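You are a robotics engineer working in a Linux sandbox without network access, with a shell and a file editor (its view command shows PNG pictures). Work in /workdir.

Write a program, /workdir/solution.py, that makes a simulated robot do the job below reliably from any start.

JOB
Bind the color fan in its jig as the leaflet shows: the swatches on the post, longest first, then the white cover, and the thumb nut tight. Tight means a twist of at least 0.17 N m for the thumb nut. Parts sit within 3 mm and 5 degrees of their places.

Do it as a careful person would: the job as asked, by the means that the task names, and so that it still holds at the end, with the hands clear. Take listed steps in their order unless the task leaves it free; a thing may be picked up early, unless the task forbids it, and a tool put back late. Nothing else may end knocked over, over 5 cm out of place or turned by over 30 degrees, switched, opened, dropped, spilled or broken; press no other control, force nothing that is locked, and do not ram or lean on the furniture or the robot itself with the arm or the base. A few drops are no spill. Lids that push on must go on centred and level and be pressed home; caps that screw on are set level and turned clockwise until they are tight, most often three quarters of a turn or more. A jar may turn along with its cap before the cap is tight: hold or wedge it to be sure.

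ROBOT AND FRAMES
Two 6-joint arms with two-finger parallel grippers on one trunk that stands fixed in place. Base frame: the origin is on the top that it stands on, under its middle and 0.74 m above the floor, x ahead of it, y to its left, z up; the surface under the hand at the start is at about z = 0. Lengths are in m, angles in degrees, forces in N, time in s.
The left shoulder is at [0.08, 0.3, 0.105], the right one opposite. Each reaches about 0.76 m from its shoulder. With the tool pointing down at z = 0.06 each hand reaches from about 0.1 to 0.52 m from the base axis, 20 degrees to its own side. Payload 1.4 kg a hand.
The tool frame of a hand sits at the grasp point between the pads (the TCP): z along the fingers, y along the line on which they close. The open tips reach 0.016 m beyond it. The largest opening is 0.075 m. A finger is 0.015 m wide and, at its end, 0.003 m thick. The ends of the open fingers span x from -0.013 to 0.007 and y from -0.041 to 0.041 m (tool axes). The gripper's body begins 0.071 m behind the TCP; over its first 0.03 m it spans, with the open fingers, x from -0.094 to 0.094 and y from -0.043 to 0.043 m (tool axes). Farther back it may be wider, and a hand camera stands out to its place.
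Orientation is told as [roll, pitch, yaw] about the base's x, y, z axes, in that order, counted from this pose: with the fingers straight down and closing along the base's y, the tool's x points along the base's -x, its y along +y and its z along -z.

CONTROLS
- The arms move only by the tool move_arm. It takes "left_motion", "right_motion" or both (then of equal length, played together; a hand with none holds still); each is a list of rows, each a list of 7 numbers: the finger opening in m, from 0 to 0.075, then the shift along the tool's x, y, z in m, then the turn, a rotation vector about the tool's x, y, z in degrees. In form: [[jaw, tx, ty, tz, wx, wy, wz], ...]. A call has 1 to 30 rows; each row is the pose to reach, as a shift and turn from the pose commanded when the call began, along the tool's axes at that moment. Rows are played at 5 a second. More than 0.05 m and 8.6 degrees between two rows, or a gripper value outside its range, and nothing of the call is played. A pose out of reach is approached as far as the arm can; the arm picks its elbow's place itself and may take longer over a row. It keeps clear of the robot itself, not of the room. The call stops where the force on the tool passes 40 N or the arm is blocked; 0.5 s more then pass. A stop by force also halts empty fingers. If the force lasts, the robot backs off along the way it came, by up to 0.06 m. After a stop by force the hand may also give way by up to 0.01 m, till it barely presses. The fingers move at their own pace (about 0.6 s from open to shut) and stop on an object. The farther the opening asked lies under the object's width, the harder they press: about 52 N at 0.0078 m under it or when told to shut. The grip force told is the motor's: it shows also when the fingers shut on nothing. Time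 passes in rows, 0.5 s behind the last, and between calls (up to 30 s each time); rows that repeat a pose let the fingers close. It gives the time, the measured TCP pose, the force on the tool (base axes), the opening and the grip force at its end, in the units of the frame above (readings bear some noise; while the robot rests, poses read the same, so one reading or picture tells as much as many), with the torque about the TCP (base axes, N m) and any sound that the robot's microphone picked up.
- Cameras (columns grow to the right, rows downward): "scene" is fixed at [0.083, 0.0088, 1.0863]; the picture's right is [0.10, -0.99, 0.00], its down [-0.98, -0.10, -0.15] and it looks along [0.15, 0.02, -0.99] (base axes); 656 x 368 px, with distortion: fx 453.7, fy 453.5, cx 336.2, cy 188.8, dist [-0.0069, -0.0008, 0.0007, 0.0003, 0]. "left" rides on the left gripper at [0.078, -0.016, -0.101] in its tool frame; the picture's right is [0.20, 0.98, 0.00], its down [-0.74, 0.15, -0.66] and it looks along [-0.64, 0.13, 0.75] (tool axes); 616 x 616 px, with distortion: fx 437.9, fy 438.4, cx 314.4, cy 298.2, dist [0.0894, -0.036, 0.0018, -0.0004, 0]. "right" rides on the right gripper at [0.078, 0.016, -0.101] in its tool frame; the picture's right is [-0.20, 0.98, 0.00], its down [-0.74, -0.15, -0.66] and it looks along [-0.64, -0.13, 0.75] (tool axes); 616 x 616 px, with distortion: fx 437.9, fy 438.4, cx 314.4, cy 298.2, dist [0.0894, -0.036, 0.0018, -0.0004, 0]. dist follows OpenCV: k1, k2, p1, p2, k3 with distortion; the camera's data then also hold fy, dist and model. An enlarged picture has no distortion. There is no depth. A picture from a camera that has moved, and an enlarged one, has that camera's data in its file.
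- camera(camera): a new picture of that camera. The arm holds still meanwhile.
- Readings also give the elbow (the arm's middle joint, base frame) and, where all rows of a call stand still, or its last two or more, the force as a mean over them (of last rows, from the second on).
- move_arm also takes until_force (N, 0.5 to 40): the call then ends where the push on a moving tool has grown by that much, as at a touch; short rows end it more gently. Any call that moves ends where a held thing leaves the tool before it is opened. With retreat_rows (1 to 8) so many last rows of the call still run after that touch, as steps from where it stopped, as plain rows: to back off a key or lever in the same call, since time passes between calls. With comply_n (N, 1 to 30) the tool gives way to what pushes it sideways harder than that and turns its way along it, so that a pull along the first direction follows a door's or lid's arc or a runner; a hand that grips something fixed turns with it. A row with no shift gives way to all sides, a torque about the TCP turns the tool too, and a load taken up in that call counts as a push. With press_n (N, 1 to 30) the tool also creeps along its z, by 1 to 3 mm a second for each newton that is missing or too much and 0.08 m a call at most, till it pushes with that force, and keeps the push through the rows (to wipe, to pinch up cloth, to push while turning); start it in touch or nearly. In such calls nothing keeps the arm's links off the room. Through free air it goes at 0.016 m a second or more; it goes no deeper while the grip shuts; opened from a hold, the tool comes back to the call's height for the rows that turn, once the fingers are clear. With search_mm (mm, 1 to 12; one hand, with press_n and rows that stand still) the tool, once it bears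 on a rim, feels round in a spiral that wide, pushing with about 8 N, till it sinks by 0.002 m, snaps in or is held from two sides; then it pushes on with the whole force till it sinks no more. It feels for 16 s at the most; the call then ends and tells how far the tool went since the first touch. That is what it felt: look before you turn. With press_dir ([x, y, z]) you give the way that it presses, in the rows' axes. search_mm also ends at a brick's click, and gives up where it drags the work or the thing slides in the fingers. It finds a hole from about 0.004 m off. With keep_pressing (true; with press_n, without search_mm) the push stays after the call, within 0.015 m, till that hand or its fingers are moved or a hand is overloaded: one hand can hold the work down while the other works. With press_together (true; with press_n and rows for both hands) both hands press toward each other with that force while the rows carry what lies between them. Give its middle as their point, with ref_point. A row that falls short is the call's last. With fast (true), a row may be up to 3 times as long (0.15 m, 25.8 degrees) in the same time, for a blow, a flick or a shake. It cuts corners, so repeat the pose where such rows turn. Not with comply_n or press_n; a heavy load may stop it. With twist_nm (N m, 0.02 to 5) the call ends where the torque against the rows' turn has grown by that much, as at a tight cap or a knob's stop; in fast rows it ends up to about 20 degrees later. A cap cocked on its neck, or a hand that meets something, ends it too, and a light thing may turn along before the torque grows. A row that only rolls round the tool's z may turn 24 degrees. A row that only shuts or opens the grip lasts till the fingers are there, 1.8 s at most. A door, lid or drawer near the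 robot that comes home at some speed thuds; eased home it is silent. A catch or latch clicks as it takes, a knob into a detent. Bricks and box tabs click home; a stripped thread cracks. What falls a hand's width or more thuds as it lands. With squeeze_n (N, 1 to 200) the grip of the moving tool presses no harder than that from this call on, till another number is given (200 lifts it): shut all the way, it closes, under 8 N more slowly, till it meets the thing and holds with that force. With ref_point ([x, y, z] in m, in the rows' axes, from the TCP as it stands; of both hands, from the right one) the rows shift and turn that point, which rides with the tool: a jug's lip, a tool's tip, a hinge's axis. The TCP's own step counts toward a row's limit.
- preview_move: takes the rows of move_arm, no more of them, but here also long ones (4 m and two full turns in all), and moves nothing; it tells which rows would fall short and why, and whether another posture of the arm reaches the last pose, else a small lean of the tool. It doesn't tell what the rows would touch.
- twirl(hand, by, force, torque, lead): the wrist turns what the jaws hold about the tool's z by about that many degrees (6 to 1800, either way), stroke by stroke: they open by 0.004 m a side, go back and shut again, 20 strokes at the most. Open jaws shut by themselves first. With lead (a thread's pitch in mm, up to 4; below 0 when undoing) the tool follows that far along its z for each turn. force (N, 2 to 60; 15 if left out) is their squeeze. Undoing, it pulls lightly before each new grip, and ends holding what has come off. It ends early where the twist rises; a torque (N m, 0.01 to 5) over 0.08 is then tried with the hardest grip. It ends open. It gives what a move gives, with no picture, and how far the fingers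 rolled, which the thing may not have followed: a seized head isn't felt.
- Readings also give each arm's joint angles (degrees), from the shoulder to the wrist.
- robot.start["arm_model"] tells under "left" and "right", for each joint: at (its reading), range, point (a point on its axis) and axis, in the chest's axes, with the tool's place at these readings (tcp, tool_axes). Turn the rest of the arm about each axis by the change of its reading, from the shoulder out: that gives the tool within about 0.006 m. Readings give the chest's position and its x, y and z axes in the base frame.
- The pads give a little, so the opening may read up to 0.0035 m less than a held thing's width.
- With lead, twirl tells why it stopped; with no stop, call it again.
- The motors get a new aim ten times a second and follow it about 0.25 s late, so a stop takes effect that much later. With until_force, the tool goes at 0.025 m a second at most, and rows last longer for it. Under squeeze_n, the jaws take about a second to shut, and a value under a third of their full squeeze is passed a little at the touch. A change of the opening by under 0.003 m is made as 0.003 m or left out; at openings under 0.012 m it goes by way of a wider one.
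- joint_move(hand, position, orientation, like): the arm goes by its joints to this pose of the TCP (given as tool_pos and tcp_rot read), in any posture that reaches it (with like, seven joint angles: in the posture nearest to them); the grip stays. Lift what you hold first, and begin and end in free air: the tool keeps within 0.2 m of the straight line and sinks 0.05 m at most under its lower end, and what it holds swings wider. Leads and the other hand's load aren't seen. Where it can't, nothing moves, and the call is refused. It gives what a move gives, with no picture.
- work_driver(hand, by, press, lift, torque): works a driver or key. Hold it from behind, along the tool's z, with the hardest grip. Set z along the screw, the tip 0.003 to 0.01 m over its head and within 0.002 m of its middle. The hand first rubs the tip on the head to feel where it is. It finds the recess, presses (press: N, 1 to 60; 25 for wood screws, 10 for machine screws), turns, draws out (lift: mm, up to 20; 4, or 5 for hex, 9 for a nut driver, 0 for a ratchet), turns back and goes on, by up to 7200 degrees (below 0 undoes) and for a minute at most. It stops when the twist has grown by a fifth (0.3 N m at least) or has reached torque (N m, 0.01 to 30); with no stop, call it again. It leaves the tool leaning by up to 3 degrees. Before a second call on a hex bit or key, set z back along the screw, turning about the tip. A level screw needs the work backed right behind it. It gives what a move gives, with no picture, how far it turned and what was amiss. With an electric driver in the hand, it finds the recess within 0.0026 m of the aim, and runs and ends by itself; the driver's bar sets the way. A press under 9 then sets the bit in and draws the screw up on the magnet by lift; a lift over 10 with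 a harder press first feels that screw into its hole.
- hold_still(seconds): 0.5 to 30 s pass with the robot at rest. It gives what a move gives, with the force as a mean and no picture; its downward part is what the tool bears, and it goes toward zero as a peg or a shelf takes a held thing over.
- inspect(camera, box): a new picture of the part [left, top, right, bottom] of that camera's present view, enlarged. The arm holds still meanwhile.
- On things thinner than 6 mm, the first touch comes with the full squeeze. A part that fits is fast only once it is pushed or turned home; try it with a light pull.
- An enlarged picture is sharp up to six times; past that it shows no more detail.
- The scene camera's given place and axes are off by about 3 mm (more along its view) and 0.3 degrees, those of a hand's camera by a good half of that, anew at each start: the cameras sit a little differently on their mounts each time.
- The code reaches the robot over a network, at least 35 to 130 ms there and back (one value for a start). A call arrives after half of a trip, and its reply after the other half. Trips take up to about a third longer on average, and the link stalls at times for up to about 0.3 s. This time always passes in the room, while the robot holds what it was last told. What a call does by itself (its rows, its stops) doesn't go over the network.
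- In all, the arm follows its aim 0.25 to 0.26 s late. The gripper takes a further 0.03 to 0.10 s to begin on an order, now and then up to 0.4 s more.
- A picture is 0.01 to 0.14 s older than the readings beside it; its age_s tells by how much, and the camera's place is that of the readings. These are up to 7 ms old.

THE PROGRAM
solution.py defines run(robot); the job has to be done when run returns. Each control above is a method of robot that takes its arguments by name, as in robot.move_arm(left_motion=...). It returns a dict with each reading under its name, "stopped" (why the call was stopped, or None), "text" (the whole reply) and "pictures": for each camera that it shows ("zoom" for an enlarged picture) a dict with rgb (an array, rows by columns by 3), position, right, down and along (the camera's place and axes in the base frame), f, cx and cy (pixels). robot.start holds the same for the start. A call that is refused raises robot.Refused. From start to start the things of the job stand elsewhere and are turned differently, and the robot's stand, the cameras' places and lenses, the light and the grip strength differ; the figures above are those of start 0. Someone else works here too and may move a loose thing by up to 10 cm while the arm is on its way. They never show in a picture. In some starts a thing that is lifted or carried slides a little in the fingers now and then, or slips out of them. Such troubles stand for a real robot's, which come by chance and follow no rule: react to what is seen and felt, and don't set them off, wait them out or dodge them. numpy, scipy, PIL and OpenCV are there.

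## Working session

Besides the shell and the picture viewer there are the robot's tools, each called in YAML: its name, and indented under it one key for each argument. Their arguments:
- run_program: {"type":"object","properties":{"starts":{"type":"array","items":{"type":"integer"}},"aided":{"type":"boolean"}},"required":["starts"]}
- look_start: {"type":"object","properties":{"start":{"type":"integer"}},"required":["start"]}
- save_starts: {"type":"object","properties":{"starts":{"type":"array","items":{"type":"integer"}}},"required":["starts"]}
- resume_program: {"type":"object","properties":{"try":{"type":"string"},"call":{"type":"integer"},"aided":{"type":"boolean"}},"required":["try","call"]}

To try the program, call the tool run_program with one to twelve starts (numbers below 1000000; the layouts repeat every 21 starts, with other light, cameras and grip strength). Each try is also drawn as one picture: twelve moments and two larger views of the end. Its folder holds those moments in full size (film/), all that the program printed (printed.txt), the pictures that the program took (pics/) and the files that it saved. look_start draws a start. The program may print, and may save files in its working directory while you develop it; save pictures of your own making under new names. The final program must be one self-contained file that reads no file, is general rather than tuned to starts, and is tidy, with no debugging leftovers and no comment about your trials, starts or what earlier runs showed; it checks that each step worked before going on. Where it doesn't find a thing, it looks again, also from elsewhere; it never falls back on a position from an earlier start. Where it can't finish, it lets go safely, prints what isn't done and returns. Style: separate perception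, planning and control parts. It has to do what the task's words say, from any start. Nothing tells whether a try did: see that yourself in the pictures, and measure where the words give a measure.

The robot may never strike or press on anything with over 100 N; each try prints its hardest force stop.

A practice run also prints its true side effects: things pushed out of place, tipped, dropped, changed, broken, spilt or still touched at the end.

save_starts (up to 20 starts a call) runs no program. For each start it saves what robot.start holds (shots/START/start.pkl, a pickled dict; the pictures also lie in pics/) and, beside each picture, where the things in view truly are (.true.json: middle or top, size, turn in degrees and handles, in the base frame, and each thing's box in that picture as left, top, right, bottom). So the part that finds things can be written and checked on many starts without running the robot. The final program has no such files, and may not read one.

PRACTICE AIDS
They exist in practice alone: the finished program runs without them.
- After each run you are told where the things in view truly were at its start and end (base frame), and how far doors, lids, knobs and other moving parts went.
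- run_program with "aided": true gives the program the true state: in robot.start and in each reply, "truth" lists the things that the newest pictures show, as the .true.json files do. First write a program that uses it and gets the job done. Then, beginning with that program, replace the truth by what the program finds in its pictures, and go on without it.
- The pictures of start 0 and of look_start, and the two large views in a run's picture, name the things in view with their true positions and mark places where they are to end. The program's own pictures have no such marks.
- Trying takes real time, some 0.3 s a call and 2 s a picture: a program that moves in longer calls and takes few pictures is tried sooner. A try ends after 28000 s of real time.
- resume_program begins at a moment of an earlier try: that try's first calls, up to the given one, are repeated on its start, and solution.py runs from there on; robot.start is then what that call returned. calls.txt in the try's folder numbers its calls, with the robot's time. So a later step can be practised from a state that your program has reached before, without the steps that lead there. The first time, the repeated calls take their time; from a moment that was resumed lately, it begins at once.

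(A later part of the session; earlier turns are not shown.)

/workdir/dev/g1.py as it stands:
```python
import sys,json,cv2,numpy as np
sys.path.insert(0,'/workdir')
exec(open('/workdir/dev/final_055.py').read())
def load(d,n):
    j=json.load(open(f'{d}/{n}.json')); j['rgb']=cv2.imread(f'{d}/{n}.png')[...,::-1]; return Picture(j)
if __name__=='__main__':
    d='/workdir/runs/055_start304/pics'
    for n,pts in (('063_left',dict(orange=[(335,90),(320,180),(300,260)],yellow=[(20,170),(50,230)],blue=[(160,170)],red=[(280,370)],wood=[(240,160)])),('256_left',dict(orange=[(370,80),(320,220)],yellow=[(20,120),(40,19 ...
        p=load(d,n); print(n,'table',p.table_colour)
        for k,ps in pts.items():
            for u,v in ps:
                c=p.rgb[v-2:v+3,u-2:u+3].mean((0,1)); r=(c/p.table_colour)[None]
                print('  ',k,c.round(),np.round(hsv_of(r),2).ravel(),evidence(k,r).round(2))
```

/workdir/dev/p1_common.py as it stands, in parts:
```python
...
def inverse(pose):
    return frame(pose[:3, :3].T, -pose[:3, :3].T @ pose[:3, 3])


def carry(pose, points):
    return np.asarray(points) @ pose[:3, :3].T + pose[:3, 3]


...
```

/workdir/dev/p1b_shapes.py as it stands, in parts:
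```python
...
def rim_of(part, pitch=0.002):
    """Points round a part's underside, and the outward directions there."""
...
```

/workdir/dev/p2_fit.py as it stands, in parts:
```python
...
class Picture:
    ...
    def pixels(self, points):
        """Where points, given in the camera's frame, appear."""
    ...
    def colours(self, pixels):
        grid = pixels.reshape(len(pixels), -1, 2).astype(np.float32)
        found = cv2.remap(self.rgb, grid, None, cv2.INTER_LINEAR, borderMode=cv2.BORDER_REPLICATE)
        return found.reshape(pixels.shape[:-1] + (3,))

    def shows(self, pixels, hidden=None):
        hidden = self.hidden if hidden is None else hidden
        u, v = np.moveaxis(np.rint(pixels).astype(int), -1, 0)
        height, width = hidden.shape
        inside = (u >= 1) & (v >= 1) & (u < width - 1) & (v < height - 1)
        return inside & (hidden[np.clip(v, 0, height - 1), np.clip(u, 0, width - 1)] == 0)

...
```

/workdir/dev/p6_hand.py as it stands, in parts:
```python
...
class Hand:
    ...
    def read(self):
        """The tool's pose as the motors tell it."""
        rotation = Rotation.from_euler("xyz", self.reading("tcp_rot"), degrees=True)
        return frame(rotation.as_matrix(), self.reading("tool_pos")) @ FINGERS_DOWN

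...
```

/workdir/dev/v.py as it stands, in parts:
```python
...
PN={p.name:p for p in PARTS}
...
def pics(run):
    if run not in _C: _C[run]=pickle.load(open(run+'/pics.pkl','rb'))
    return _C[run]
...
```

```bash
cd /workdir; cat dev/p7_job.py
```

```text
# --------------------------------------------------------------------------------------
# Control: the job
# --------------------------------------------------------------------------------------

ATTEMPTS = 30
DABS = 0.0016 * np.array([(0, 0), (0, 0), (1, 0), (-1, 0), (0, 1), (0, -1), (0, 0), (1.8, 0), (-1.8, 0), (0, 0)])
OFF_POST = 0.0017   # a nut on the post lies farther off its place only when the fan is out of its pocket
ON_RIM = 0.0007     # and farther toward the labels only when the fan's far end lies on the pocket's rim
MOST_TURN = 3600    # the nut needs about six turns
SNUG = 0.12         # N m; at this twist the nut has come to bear
TIGHT = 0.24        # N m; the job asks for 0.17
FIRM = 0.32         # N m; the twist aimed at, unless the fingers keep slipping short of it


class Impasse(Exception):
    """The job cannot go on."""


def part_way(seen, wanted, gain):
    """A pose at the wanted height that makes good only a share of the other differences."""
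    pose = blend(seen, wanted, gain)
    pose[2, 3] = wanted[2, 3]
    return pose


class Job:
    def __init__(self, robot):
        self.robot = robot
        readings = {name: value for name, value in robot.start.items() if name != "pictures"}
        self.hands = {side: Hand(robot, side, readings) for side in ("left", "right")}
        self.world = Map()
        self.planner = Planner(self.world, {side: hand.arm for side, hand in self.hands.items()})
        self.searches_left = 3  # that may come to nothing

    # Getting about

    def travel(self, hand, goal):
        for _ in range(3):
            route = self.planner.route(hand.side, hand.angles, goal, hand.spheres(), hand.part)
            if route is None:
                raise Trouble(f"there is no clear way for the {hand.side} arm")
            hand.swing(route)
            if hand.is_at(goal):
                return
        raise Trouble(f"the {hand.side} arm does not get where it is sent")

    def park(self, hand):
        if not hand.is_at(PARKED):
            self.travel(hand, PARKED)

    def park_both(self):
        for hand in self.hands.values():
            self.park(hand)

    def take_turn(self, side):
        """Give one hand the table."""
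        for other in self.hands.values():
            if other.side != side:
                self.park(other)
        return self.hands[side]

    def rise(self, hand):
        """Straight up out of the things, then on to the height of the ways."""
        height = carry(hand.pose, TIP * Z)[2]
        if height < POST_TOP:
            hand.glide(shift(z=0.015) @ hand.pose, 0.004)
        if height < HOVER - 0.008:
            hand.swing([self.planner.hover(hand.side, hand.pose)], 0.01)

    # Finding things

    def scene_picture(self, region=None):
        """A picture of the scene camera, or an enlarged region of its view, with the robot marked as hidden."""
        picture = Picture(self.robot.inspect(camera="scene", box=region)["pictures"]["zoom"] if region
                          else self.robot.camera(camera="scene")["pictures"]["scene"])
        picture.hide([MAST] + [body for hand in self.hands.values() for body in hand.arm.bodies(hand.angles)], 0.008)
        return picture

    def scene_pictures(self):
        """The scene camera's view of the table in enlarged pieces, then as a whole."""
        whole = self.scene_picture()
        return [self.scene_picture(region) for region in tiles_of(whole)] + [whole]

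    def tour(self, postures):
        """Bring the hands into those of the postures that are clear, and yield the hand in each."""
        for side, posture in postures:
            hand = self.take_turn(side)
            route = self.planner.route(side, hand.angles, posture, hand.spheres())
            if route and self.planner.is_roomy(side, posture, hand.spheres()):
                hand.swing(route)
                yield hand

    def survey(self):
        """The first look round, with the arms in as many postures as it takes to show the leaflet and the jig.

        The leaflet comes first, because its drawings look like the parts.
        """
        world, pictures = self.world, self.scene_pictures()
        self.park_both()
        tour = self.tour(SURVEY)
        while True:
            fresh = self.scene_pictures()
            pictures = fresh + pictures
            if world.leaflet is None:
                world.leaflet = measure_leaflet(fresh[-1])
            if world.leaflet is not None:
                world.read_overview(pictures)
            if world.jig is not None or not next(tour, None):
                return

    def search(self, name, found):
        """Look from above, then with each hand's camera, until `found()`."""
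        while not found():
            if self.searches_left == 0:
                raise Impasse(f"the {name} is not found within reach")
            self.park_both()
            self.world.read_overview(self.scene_pictures())
            tour = self.tour(SEARCH)
            while not found() and (hand := next(tour, None)):
                self.world.read_picture(hand.look())
            if not found():
                self.searches_left -= 1
                self.world.false_leads.clear()

    def calibrate(self, hand):
        """Learn from a look at the jig how the arm differs from its readings."""
        world = self.world
        hand.arm.forget()
        hand.calibrate_mount()
        for height in HOVER + np.array([0.02, 0.06, 0.0]):
            self.travel(hand, self.planner.jig_view(hand.side, height))
            fits = world.locate_jig(hand.look())
            pins = [fit.found.get("pin", 0) if fit else 0 for fit in fits]  # only they tell the ends apart
            if pins[1] > pins[0] and not world.stack:
                break
            if fits[0] and agreement(fits[0], "end", "pin") > 0.7 and (world.stack or pins[0] > pins[1] + 6):
                hand.learn(fits[0], world.jig)
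                hand.calibrated = True
                return
        if not world.stack and not any(other.calibrated for other in self.hands.values()):
            world.jig = world.jig @ END_FOR_END if fits[1] else None  # look at its other end, or seek it anew
        raise Trouble("the jig does not lie as it was seen")

    # Picking up and putting down

    def sight(self, hand, part, grasp):
        """Go over a part and find it anew. Tells whether it lies about where it was expected."""
        expected = self.world.loose[part]
        if abs(hand.jaw - opening_for(part)) > 0.001:
            hand.set_jaw(opening_for(part))
        self.travel(hand, self.planner.part_view(hand.side, expected @ grasp))
        picture = hand.look()
        fit = self.world.locate(picture, part)
        self.world.read_picture(picture)
        if fit is None:
            if self.world.loose[part] is expected:
                self.world.give_up_place(part)
            raise Trouble(f"the {part.name} is not where it was seen")
        if part is NUT:  # which side is up shows best in an enlargement
            fit = measure_nut(hand.look(region_round(picture, carry(fit.pose, middle_of(NUT)), 150)), fit.pose)
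            if agreement(fit) < 0.5:
                raise Trouble("the thumb nut is not where it was a moment ago")
        seen = inverse(hand.pose) @ fit.pose
        if self.world.note_part(part, fit.pose):
            doubt = spread((0.02, 0.02, 0.0005), 3 if part is NUT else 0.3, 20)
            hand.learn(fit, self.world.loose[part], in_axes_of(fit.pose, doubt))
        spin = yaw_of(inverse(fit.pose) @ expected) if part is NUT else 0
        self.world.note_part(part, hand.pose @ seen @ turn(Z, spin))
        way, angle = gap_between(expected, self.world.loose[part])
        return way < 0.015 and angle < 6

    def get_over(self, hand, part, plan):
        """Bring the open hand over a part, going after it if it has moved. Gives its pose as this hand sees it."""
        cost = self.planner.cost_of_taking(part, plan)
        on_post = self.world.is_on_post(part, self.world.loose[part])
        for _ in range(3):
            is_there = self.sight(hand, part, plan.grasp.pose)
            pose = self.world.loose[part]
            if self.planner.cost_of_taking(part, plan) > cost + 2 or self.world.is_on_post(part, pose) != on_post:
                break
            if is_there:
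                return pose
        raise Trouble(f"the {part.name} has to be taken in another way")

    def follow(self, hand, part, pose):
        """Measure again a part that the hand is coming down on."""
        fit = track_part(hand.look(), part, pose, spread(0.003, 1, 1.5), (0.005, *FINE))
        if fit is None:
            raise Trouble(f"the {part.name} is not where it was a moment ago")
        return fit.pose

    def approach(self, hand, part, pose, grasp):
        """Come down until the open fingers are just over their place on a part. Gives the part's pose."""
        hand.glide(shift(z=0.022) @ pose @ grasp)
        pose = self.follow(hand, part, pose)
        hand.nudge(part_way(hand.pose, shift(z=0.008) @ pose @ grasp, 0.8))
        return pose

    def grip(self, hand, part, pose, grasp):
        """From close by, bring the fingers to their place on a part and shut them."""
        def is_within(across, upward):
            miss = (hand.pose - pose @ grasp)[:3, 3]
            return (np.abs(miss) < (across, across, upward)).all()

        for slack in (0, 0, 0.0003, 0.0006, 0.001):  # the joints' friction may keep the hand from settling
            pose = self.follow(hand, part, pose)
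            if is_within(0.002 + slack, slack + (0.0015 if part is NUT else 0.001)):
                break
            hand.nudge(part_way(hand.pose, pose @ grasp, 0.8))
        if not is_within(0.004, 0.003):
            raise Trouble(f"the hand does not get to the {part.name}")
        if part is not NUT and depth_of(part, pose @ grasp) > -RAIL_TOP / 2:  # a finger is to slide on the table
            hand.nudge(shift(z=-0.0015 - 0.008 * abs(hand.pose[2, 1])) @ hand.pose)
        held = inverse(hand.pose) @ pose
        hand.set_jaw(0)
        if not hand.holds(part):
            raise Trouble(f"the fingers missed the {part.name}")
        hand.part, hand.held = part, shift(y=-held[1, 3]) @ held

    def check_hold(self, hand, picture, anew=False):
        """See whether the part has slid in the fingers; if so, measure in an enlargement how it lies."""
        part, before = hand.part, hand.pose @ hand.held
        fit = track_part(picture, part, before, spread(0.002, 2, 1.5))
        if fit is None or not hand.holds(part):
            raise Trouble(f"the {part.name} is not seen in the fingers")
        if anew or has_moved(picture, before, fit.pose):
            middle = (carry(fit.pose, part.height * Z) + carry(hand.pose, TIP * Z)) / 2
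            closer = hand.look(region_round(picture, middle, 210))
            doubt = fit.covariance + spread(0.001, 0.3, 0.3)
            fit = measure_part(closer, part, fit.pose, doubt, (0.0008, 0.0005, 0.0003))
            hand.held = inverse(hand.pose) @ fit.pose

    def set_down(self, hand, spot):
        part = hand.part
        goal = spot @ letting_go(part, inverse(hand.held))
        self.travel(hand, self.planner.hover(hand.side, goal))
        hand.glide(shift(z=0.015) @ goal)
        hand.glide(shift(z=-0.003) @ goal, 0.003)
        hand.glide(hand.pose)
        self.world.loose[part] = at_rest(part, spot)
        hand.set_jaw(opening_for(part))

    def put_aside(self, hand):
        """Set down what a hand holds on the best spot to which there is a way, or else right under it."""
        def has_way(spot):
            goal = self.planner.hover(hand.side, spot @ letting_go(part, inverse(hand.held)))
            return self.planner.route(hand.side, hand.angles, goal, hand.spheres(), part)

        part, pose = hand.part, hand.pose @ hand.held
        spots = self.planner.spots_for(hand.side, part, hand.held, pose)
        self.set_down(hand, next(filter(has_way, spots), grounded(part, pose)))

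    # Work at the post

    def view_jig(self, hand, jig):
        """The jig's pose as a hand that holds a part over it sees it."""
        picture = hand.look()
        self.check_hold(hand, picture)
        hidden = picture.covered_by([carry(inverse(hand.mount) @ hand.held, body_of(hand.part))], 0.001)
        for doubt, reaches in ((spread(0.0015, 0.7, 0.7), FINE), (spread(0.005, 2, 2), COARSE)):
            fit = measure_jig(picture, jig, doubt, self.world.stack, reaches, hidden)
            if fit is not None:
                return fit.pose
        hand.calibrated = False
        raise Trouble("the jig is not seen under the hand")

    def thread_on(self, hand):
        """Bring the held part's hole over the post's tip and onto it. Gives the jig's pose as seen there."""
        part, jig = hand.part, self.world.jig
        tip = shift(z=POST_TOP)
        if part is NUT:  # the hand comes down turned for the first stroke
            tip = tip @ turn(Z, self.planner.nut_stroke(hand.side)[0] + yaw_of(NUT_GRASP @ hand.held))

        def toward(offset, gain):
            pose = part_way(hand.pose @ hand.held, jig @ shift(*offset) @ tip, gain)
            return pose @ inverse(hand.held)

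        self.travel(hand, self.planner.hover(hand.side, jig @ tip @ inverse(hand.held)))
        for height, gain in ((0.011, 1.0), (0.004, 0.7), (-0.006, 0.6)):
            jig = self.view_jig(hand, jig)
            if not self.planner.suits_post(hand.side, part, hand.held):
                raise Trouble(f"the {part.name} lies badly in the fingers")
            hand.nudge(toward((0, 0, height), gain), 0.003 if height > 0 else 0.002)
        for x, y in DABS:
            if hand.height_over(jig) < entry_of(part):
                return jig
            jig = self.view_jig(hand, jig)
            hand.dab(toward((x, y, -0.006), 0.75), 0.010)
        raise Trouble(f"the {part.name} does not go over the post")

    def lower(self, hand, jig):
        """Take a swatch down the post, past the step, and let go of it over its seat."""
        def toward(height):
            return part_way(hand.pose @ hand.held, jig @ shift(z=height), 0.6) @ inverse(hand.held)

        part = hand.part
        hand.nudge(toward(POST_STEP - 0.005), 0.002)
        for radius in (0.002, 0.003, 0.002, 0.003):
            if hand.height_over(jig) > POST_STEP - 0.0009:
                hand.dab(toward(POST_STEP - 0.005), 0.008)
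            if hand.height_over(jig) > POST_STEP - 0.0009:
                hand.wriggle(toward(POST_STEP - 0.004), radius)
        release = part.seat + max(0.0, depth_of(part, inverse(hand.held)))
        if release + 0.002 < hand.height_over(jig) < POST_STEP - 0.0009:
            hand.nudge(toward(release))
        self.world.loose[part] = hand.pose @ hand.held
        hand.set_jaw(part.width + 0.012)

    def is_seated(self, hand, part, jig):
        picture = hand.look()
        fit = measure_jig(picture, jig, spread(0.003, 1, 1), self.world.stack + [part], (0.005, *FINE))
        if fit is None:
            return False
        seat = fit.pose @ shift(z=part.seat)
        play = 0.003 if part is NUT else 0.0004
        fit = measure_part(picture, part, seat, spread((play, play, 0.003), 1.5, 2), (0.004, *FINE))
        x, y, z = carry(inverse(seat), fit.pose[:3, 3])
        along, across, upward = (ON_RIM, OFF_POST, 0.0022) if part is NUT else (0.003, 0.003, 0.004)
        return is_plain(picture, part, fit) and gap_between(seat, fit.pose)[1] < 3.5 \
            and x < along and np.hypot(x, y) < across and abs(z) < upward

    def bind(self, hand, jig):
        """Finish with a held part that has the post in its hole."""
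        part = hand.part
        if part is NUT:
            self.tighten(hand, jig)
        else:
            self.lower(hand, jig)
        hand.glide(shift(z=ABOVE_POST - carry(hand.pose, TIP * Z)[2]) @ hand.pose)
        if not self.is_seated(hand, part, jig):
            raise Trouble(f"the {part.name} is not seen on its seat")
        self.world.add_to_stack(part)

    def settle_fan(self, hand, jig):
        """With the nut in hand, work the fan back into its pocket if it has ridden up. Gives the jig's pose."""
        world = self.world
        for count, radius in enumerate((0.004, 0.006, 0.005) * 3):
            jig = self.view_jig(hand, jig)
            nut = (hand.pose @ hand.held)[:3, 3]
            x, y, z = carry(inverse(jig), nut)
            if x > ON_RIM and world.nut_is_threaded and count < 2:
                hand.shove(-jig[:3, 0])
                hand.set_jaw(opening_for(NUT))  # so that the far end can drop
                self.grip(hand, NUT, flat(nut, yaw_of(hand.pose @ inverse(NUT_GRASP))), NUT_GRASP)
            elif np.hypot(x, y) < OFF_POST and z < world.nut_height + 0.002:
                world.nut_height = min(world.nut_height, z)
                return jig
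            else:
                hand.dab(shift(*(carry(jig, (x / 4, y / 4, z - 0.006)) - nut)) @ hand.pose, 0.008)
                hand.wriggle(shift(z=-0.006) @ hand.pose, radius)
                hand.ease()
        raise Trouble("the fan does not lie in its pocket")

    def tighten(self, hand, jig):
        """Screw the nut down stroke by stroke until it bears on the cover, then pull it tight."""
        first, angle = self.planner.nut_stroke(hand.side)
        hand.ease()
        snug, tight_strokes = False, 0
        for _ in range(MOST_TURN // angle):
            jig = self.settle_fan(hand, jig)
            nut = self.world.loose[NUT] = flat((hand.pose @ hand.held)[:3, 3], yaw_of(jig) + first)
            if not snug or hand.height_over(jig) > NUT.seat + 0.002:
                snug = hand.screw(angle, SNUG)
            else:
                twist = hand.strain(min(angle, 120), FIRM)
                snug = twist > TIGHT
                tight_strokes += snug
                if twist > FIRM or tight_strokes == 3:
                    return
            self.grip(hand, NUT, nut, NUT_GRASP)
        raise Trouble("the thumb nut does not get tight")

    # The order of things

    def try_part(self, part):
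        """One go at bringing a part to its seat, or to a better place to take it from."""
        self.search("jig", lambda: self.world.jig is not None)
        if part is NUT and self.world.nut_is_threaded:
            self.world.loose[NUT] = self.world.jig @ shift(z=self.world.nut_height)
        self.search(part.name, lambda: part in self.world.loose)
        plan = self.planner.choose(part)
        if plan is None:
            self.world.give_up_place(part)
            raise Trouble(f"the {part.name} lies where no hand can take it")
        try:
            self.carry_out(plan, part)
        except Trouble:
            self.planner.failures.append((part, plan))
            raise

    def carry_out(self, plan, part):
        hand = self.take_turn(plan.side)
        if not hand.calibrated:
            self.calibrate(hand)
        grasp = plan.grasp.pose
        pose = self.get_over(hand, part, plan)
        if not self.world.is_on_post(part, pose):
            self.grip(hand, part, self.approach(hand, part, pose, grasp), grasp)
            self.rise(hand)
            self.check_hold(hand, hand.look(), True)
            if plan.spot is None:
                self.bind(hand, self.thread_on(hand))
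            else:
                self.set_down(hand, plan.spot)
        elif part is not NUT and self.is_seated(hand, part, self.world.jig):
            self.world.add_to_stack(part)
        else:  # it hangs on the post; lifting it could take the whole fan out of the jig
            self.grip(hand, part, self.approach(hand, part, pose, grasp), grasp)
            self.bind(hand, self.view_jig(hand, self.world.jig))
        self.rise(hand)

    def free_hands(self):
        """Put down what a trouble has left in a hand, and bring both hands up."""
        for hand in self.hands.values():
            part = hand.part
            if part is not None:
                pose = hand.pose @ hand.held
                if self.world.is_on_post(part, pose):
                    self.world.loose[part] = pose
                elif hand.holds(part):
                    self.rise(hand)
                    self.put_aside(hand)
                else:
                    self.world.loose[part] = at_rest(part, pose)
            if hand.jaw == 0:
                hand.set_jaw(opening_for(COVER))
            self.rise(hand)

    def persist(self, step, is_done, attempts=ATTEMPTS):
        """Repeat a step, each time from empty hands, until it has had its effect. Tells whether it has."""
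        for _ in range(attempts):
            try:
                self.free_hands()
                step()
            except (Trouble, self.robot.Refused, ValueError, cv2.error) as trouble:  # or a picture allows no fit
                print(f"Trouble: {trouble}.")
            if is_done():
                return True
        return False

    def work(self):
        """Bind the parts in their order."""
        world = self.world
        self.persist(self.survey, lambda: world.leaflet is not None, 2)
        for part in PARTS:
            if not self.persist(functools.partial(self.try_part, part), lambda: part in world.stack):
                raise Impasse(f"the {part.name} does not get to its seat")

    def withdraw(self):
        self.persist(self.park_both, lambda: all(hand.jaw and hand.is_at(PARKED) for hand in self.hands.values()), 4)


def run(robot):
    job = Job(robot)
    try:
        job.work()
    except Impasse as impasse:
        print(f"Giving up: {impasse}.")
    finally:
        job.withdraw()
    missing = [part.name for part in PARTS if part not in job.world.stack]
    print(f"Not done: {', '.join(missing)}." if missing else "The fan is bound and its nut is tight.")
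```

```bash
cd /workdir; cat dev/k10.py; cat dev/g2.py; cat > dev/g3.py <<'E'
exec(open('/workdir/dev/g1.py').read().split("if __name__")[0])
import glob,os
rows=[]
for d in sorted(glob.glob('/workdir/shots/*/pics')):
    for f in sorted(glob.glob(d+'/*.png')):
        n=os.path.basename(f)[:-4]
        try: p=load(d,n)
        except Exception as e: continue
        rows.append((d.split('/')[-2],n,*p.table_colour))
for cam in ('scene','left','right'):
    a=np.array([r[2:] for r in rows if cam in r[1]],float)
    print(cam,len(a),np.percentile(a,[0,5,50,95,100],axis=0).round().tolist())
    print('  r/b',np.percentile(a[:,0]/a[:,2],[0,5,50,95,100]).round(2))
print(sorted(rows,key=lambda r:-max(r[2:]))[:10])
E
python dev/g3.py; ls runs/055_start304/pics | head -5; python - <<'E'
exec(open('/workdir/dev/g1.py').read().split("if __name__")[0])
for n in ('000_left','000_right','000_scene'):
    try: print(n, load('/workdir/runs/055_start304/pics',n).table_colour)
    except Exception as e: print(e)
E
```

```text
exec(open('/workdir/dev/v.py').read().split("if __name__")[0]); import re
src=open('/workdir/dev/trace.py').read(); exec(src[src.index('def _fs'):src.index('def _gd')])
from multiprocessing import Pool
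def one(run):
    S=pickle.load(open(run+'/states.pkl','rb')); out=[]; part=None; n_all=0
    for l in open(run+'/log.txt'):
        m=re.match(r'#\d+ PLAN (\w+ \w+)',l)
        if m: part=PN[m[1]]
        m=re.match(r' locate p(\d+) (.*)',l)
        if not m: continue
        p,e=load(run,int(m[1])); w=S[max(k for k in S if k<=e['call'])]['world']; W=Map(); W.jig,W.leaflet=w['jig'],w['leaflet']; W.loose={PN[k]:v for k,v in w['loose'].items()}; W.stack=[PN[k] for k in w['stack']]
        if part not in W.loose:
            if '238' not in run: continue
            W.loose[part]=flat((0.427,0.14,0.012),-131)
        f=W.locate(p,part); n_all+=1; new='None' if f is None else _pl(f.pose)+' '+_fs(f)
        a=[np.array([float(x) for x in re.findall(r'-?[\d.]+',t)[:5]]) if t!='None' else np.full(5,999) for t in (m[2],new)]
        if part is NUT: a[0][3]=a[1][3]
        if np.abs(a[0]-a[1]).max()>3.5: out.append('  p%s %s old %s\n        new %s'%(m[1],part.colour,m[2],new))
    return '\n'.join(['%s %d'%(run[-12:],n_all)]+out)
if __name__=='__main__':
    with Pool(2) as P:
        for r in P.imap(one,[d for a in sys.argv[1:] for d in sorted(glob.glob('/workdir/runs/'+a+'*'))]): print(r)
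exec(open('/workdir/dev/g1.py').read().split("if __name__")[0]); import pickle
S=pickle.load(open('/workdir/shots/5/start.pkl','rb'))
arm=Arm(S['arm_model']['right'],np.array(S['chest position'])); print(np.degrees(arm.limits).round()); print(arm.points.round(3),arm.tool[:3,3],np.degrees(arm.reference))
sp=np.vstack([hand_spheres(NUT.width),hand_spheres(opening_for(NUT))])
for pitch,roll in ((30,0),(40,0),(45,0),(45,14),(48,0),(50,0),(52,0),(-35,0),(-40,0)):
    row=[]
    for r in (0.62,0.64,0.66,0.676,0.69,0.70,0.71,0.72):
        gs=[grasp_pose(0,h,pitch,roll,-NUT.foot) for h in range(0,360,10)]
        a,room=arm.solve(shift(0.08+r,-0.3)@np.array(gs)); ok=room>-60
        row.append('%3.0f'%np.degrees(a[ok,2]).max() if ok.any() else '  -')
    g=gs[0]; print(pitch,roll,' '.join(row),'low %.1f'%(1e3*(carry(g,sp[:,:3])[:,2]-sp[:,3])[:14].min()))
scene 102 [[102.0, 100.0, 85.0], [112.0, 108.0, 91.0], [134.0, 128.0, 110.0], [158.0, 156.0, 134.0], [176.0, 169.0, 143.0]]
  r/b [0.99 1.11 1.21 1.3  1.41]
left 102 [[79.0, 78.0, 69.0], [111.0, 108.0, 90.0], [132.0, 129.0, 109.0], [158.0, 152.0, 130.0], [168.0, 163.0, 145.0]]
  r/b [1.1  1.13 1.24 1.34 1.39]
right 102 [[106.0, 97.0, 81.0], [118.0, 110.0, 93.0], [134.0, 129.0, 111.0], [159.0, 156.0, 134.0], [184.0, 178.0, 157.0]]
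  r/b [1.06 1.11 1.22 1.32 1.37]
[('15', '000_right', np.float32(184.0), np.float32(178.0), np.float32(157.0)), ('69', '000_scene', np.float32(176.0), np.float32(169.0), np.float32(143.0)), ('114', '000_right', np.float32(174.0), np.float32(169.0), np.float32(147.0)), ('132', '000_left', np.float32(168.0), np.float32(160.0), np.float32(135.0)), ('99', '000_right', np.float32(168.0), np.float32(163.0), np.float32(139.0)), ('61', '000_scene', np.float32(166.0), np.float32(159.0), np.float32(138.0)), ('68', '000_scene', np.float32(166.0), np.float32(159.0), np.float32(140.0)), ('93', '000_scene', np.float32(166.0), np.float32(159.0), np.float32(134.0)), ('61', '000_left', np.float32(165.0), np.float32(160.0), np.float32(133.0)), ('114', '000_scene', np.float32(164.0), np.float32(157.0), np.float32(138.0))]
000_left.json
000_left.png
000_right.json
000_right.png
000_scene.json
000_left [171. 151. 121.]
000_right [138. 132. 111.]
000_scene [159. 151. 132.]
```

```bash
cd /workdir; cat dev/v.py | head -40; ls runs | tail -50 | tr '\n' ' '; df -h /workdir | tail -1; nproc
```

```text
# usage: v.py run n n n ...  (draws logged fits); suffix r = raw
for f in('p1_common','p1b_shapes','p2_fit','p3_outline','p3b_map','dbg'): exec(open(f'/workdir/dev/{f}.py').read())
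import glob
PN={p.name:p for p in PARTS}
def rundir(a): return '/workdir/runs/'+a if os.path.isdir('/workdir/runs/'+a) else sorted(glob.glob('/workdir/runs/'+a+'*'))[-1]
_C={}
def pics(run):
    if run not in _C: _C[run]=pickle.load(open(run+'/pics.pkl','rb'))
    return _C[run]
def load(run,n):
    e=pics(run)[n]; p=Picture.__new__(Picture); p.rgb=cv2.imread(f'{run}/p{n}.png')[...,::-1].astype(np.float32); p.pose=e['pose']; p.focal=e['focal']; p.centre=e['centre']; p.dist=e['dist']; p.hidden=np.zeros(p.rgb.shape[:2],np.uint8)
    p.hidden=p.covered_by([carry(inverse(e['mount']),b) for b in gripper_bodies(e['gap'])],0.0015); p.table=e.get('table'); return p,e
if __name__=='__main__':
    run=rundir(sys.argv[1]); ims=[]
    for a in sys.argv[2:]:
        n=int(a.strip('r')); p,e=load(run,n); im=p.rgb[...,::-1].astype(np.uint8).copy()
        if 'r' not in a:
            im=draw(p,np.eye(4),lambda e,r:[]); hid=p.hidden
            for name,pose in dict(e['fits']).items():
                rel=inverse(p.pose)@pose
                if name=='jig': im=draw(p,rel,jig_outline,im=im,col=(255,255,0),hidden=hid)
                else:
                    im=draw(p,rel,part_outline(PN[name],p.table_colour),im=im)
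                    if e['part']: hid=p.covered_by([carry(rel,body_of(PN[name]))],0.001)
        cv2.putText(im,'p%d'%n,(5,20),0,0.7,(0,255,255),2); ims.append(im)
    sheet(ims,3 if len(ims)!=4 else 2)
050_start238 051_start238 052_start237 052_start239 052_start240 052_start241 052_start244 052_start245 052_start250 052_start253 052_start254 052_start255 052_start257 052_start263 053_start256 053_start259 053_start262 053_start263 053_start264 053_start267 053_start269 053_start270 053_start273 053_start278 053_start284 053_start289 054_start271 054_start274 054_start275 054_start276 054_start277 054_start279 054_start280 054_start281 054_start282 054_start285 054_start286 054_start287 055_start20 055_start300 055_start304 055_start305 055_start310 055_start311 055_start312 055_start318 055_start320 055_start324 055_start328 055_start41 /dev/vda        252G   20G   63G  24% /
2
```

```bash
cd /workdir; cat > dev/g4.py <<'E'
exec(open('/workdir/dev/v.py').read().split("if __name__")[0])
from collections import defaultdict
R=defaultdict(list); T=[]
for run in sorted(glob.glob('/workdir/runs/05[34]_*')):
    P=pics(run); keys=[n for n in (P if isinstance(P,dict) else range(len(P)))]
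    seen=defaultdict(int)
    for n in keys:
        e=P[n]
        if e['part'] or e['dist'] is None: continue
        for name,pose in dict(e['fits']).items():
            if name=='jig' or seen[name]>=2 or pose[2,3]>0.0135: continue
            seen[name]+=1
            p,_=load(run,n); part=PN[name]; pts,out=rim_of(part); inner=carry(inverse(p.pose)@pose,pts-0.005*out+part.height*Z); px=p.pixels(inner); ok=p.shows(px)
            if ok.sum()<8: continue
            c=np.median(p.colours(px[ok]),0); T.append(p.table_colour)
            if c.max()<248: R[name].append(c/p.table_colour)
            else: R[name+' clipped'].append(c/p.table_colour)
for k,v in sorted(R.items()): print(k,len(v),np.percentile(v,[5,50,95],axis=0).round(2).tolist())
print(np.percentile(T,[0,5,50,95,100],axis=0))
E
python dev/g4.py
```

```text
blue swatch 36 [[0.32, 0.44, 0.87], [0.39, 0.53, 1.03], [0.57, 0.68, 1.23]]
green swatch 48 [[0.41, 0.76, 0.44], [0.48, 0.87, 0.53], [0.54, 0.93, 0.59]]
orange swatch 39 [[1.24, 0.64, 0.31], [1.4, 0.74, 0.4], [1.53, 0.84, 0.57]]
orange swatch clipped 1 [[1.38, 0.8, 0.51], [1.38, 0.8, 0.51], [1.38, 0.8, 0.51]]
red swatch 48 [[0.93, 0.29, 0.28], [1.14, 0.37, 0.38], [1.23, 0.46, 0.47]]
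thumb nut 48 [[0.33, 0.24, 0.06], [0.64, 0.47, 0.19], [1.2, 0.95, 0.71]]
white cover 41 [[1.19, 1.12, 1.14], [1.34, 1.28, 1.32], [1.5, 1.42, 1.5]]
white cover clipped 7 [[1.25, 1.23, 1.28], [1.45, 1.38, 1.45], [1.59, 1.55, 1.63]]
yellow swatch 35 [[1.05, 0.85, 0.23], [1.27, 1.03, 0.35], [1.43, 1.18, 0.52]]
yellow swatch clipped 1 [[1.54, 1.28, 0.41], [1.54, 1.28, 0.41], [1.54, 1.28, 0.41]]
[[103.    99.    82.  ]
 [124.   120.   101.15]
 [151.   147.   126.  ]
 [191.   187.   162.  ]
 [211.   214.   189.  ]]
```

```bash
cd /workdir; python dev/g1.py; python - <<'E'
import cv2,numpy as np
d='/workdir/runs/055_start304/pics/'
cv2.imwrite('/workdir/m.png',np.hstack([cv2.imread(d+n+'.png') for n in ('063_left','212_left','256_left')]))
E
```

```text
063_left table [186. 161. 140.]
   orange [255. 158.  81.] [30.4   0.58  1.37] [0.]
   orange [255. 153.  81.] [28.21  0.58  1.37] [0.14]
   orange [255. 160.  84.] [30.54  0.56  1.37] [0.]
   yellow [254. 235.  95.] [67.2   0.54  1.46] [0.]
   yellow [255. 251. 110.] [74.46  0.5   1.56] [0.]
   blue [132. 137. 188.] [226.87   0.47   1.35] [1.]
   red [255. 103.  86.] [2.07 0.55 1.37] [1.]
   wood [255. 216. 151.] [53.75  0.21  1.37] [0.]
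256_left table [187. 163. 140.]
   orange [255. 151.  73.] [28.82  0.61  1.36] [0.18]
   orange [255. 148.  80.] [25.54  0.58  1.36] [0.34]
   yellow [255. 226.  90.] [61.72  0.54  1.38] [0.]
   yellow [255. 237. 100.] [67.28  0.51  1.45] [0.]
059_left table [210. 186. 152.]
   red [234.  69.  56.] [0.1  0.67 1.11] [1.]
   red [221.  72.  59.] [359.92   0.63   1.05] [1.]
   wood [246. 175. 113.] [27.91  0.37  1.17] [1.]
```

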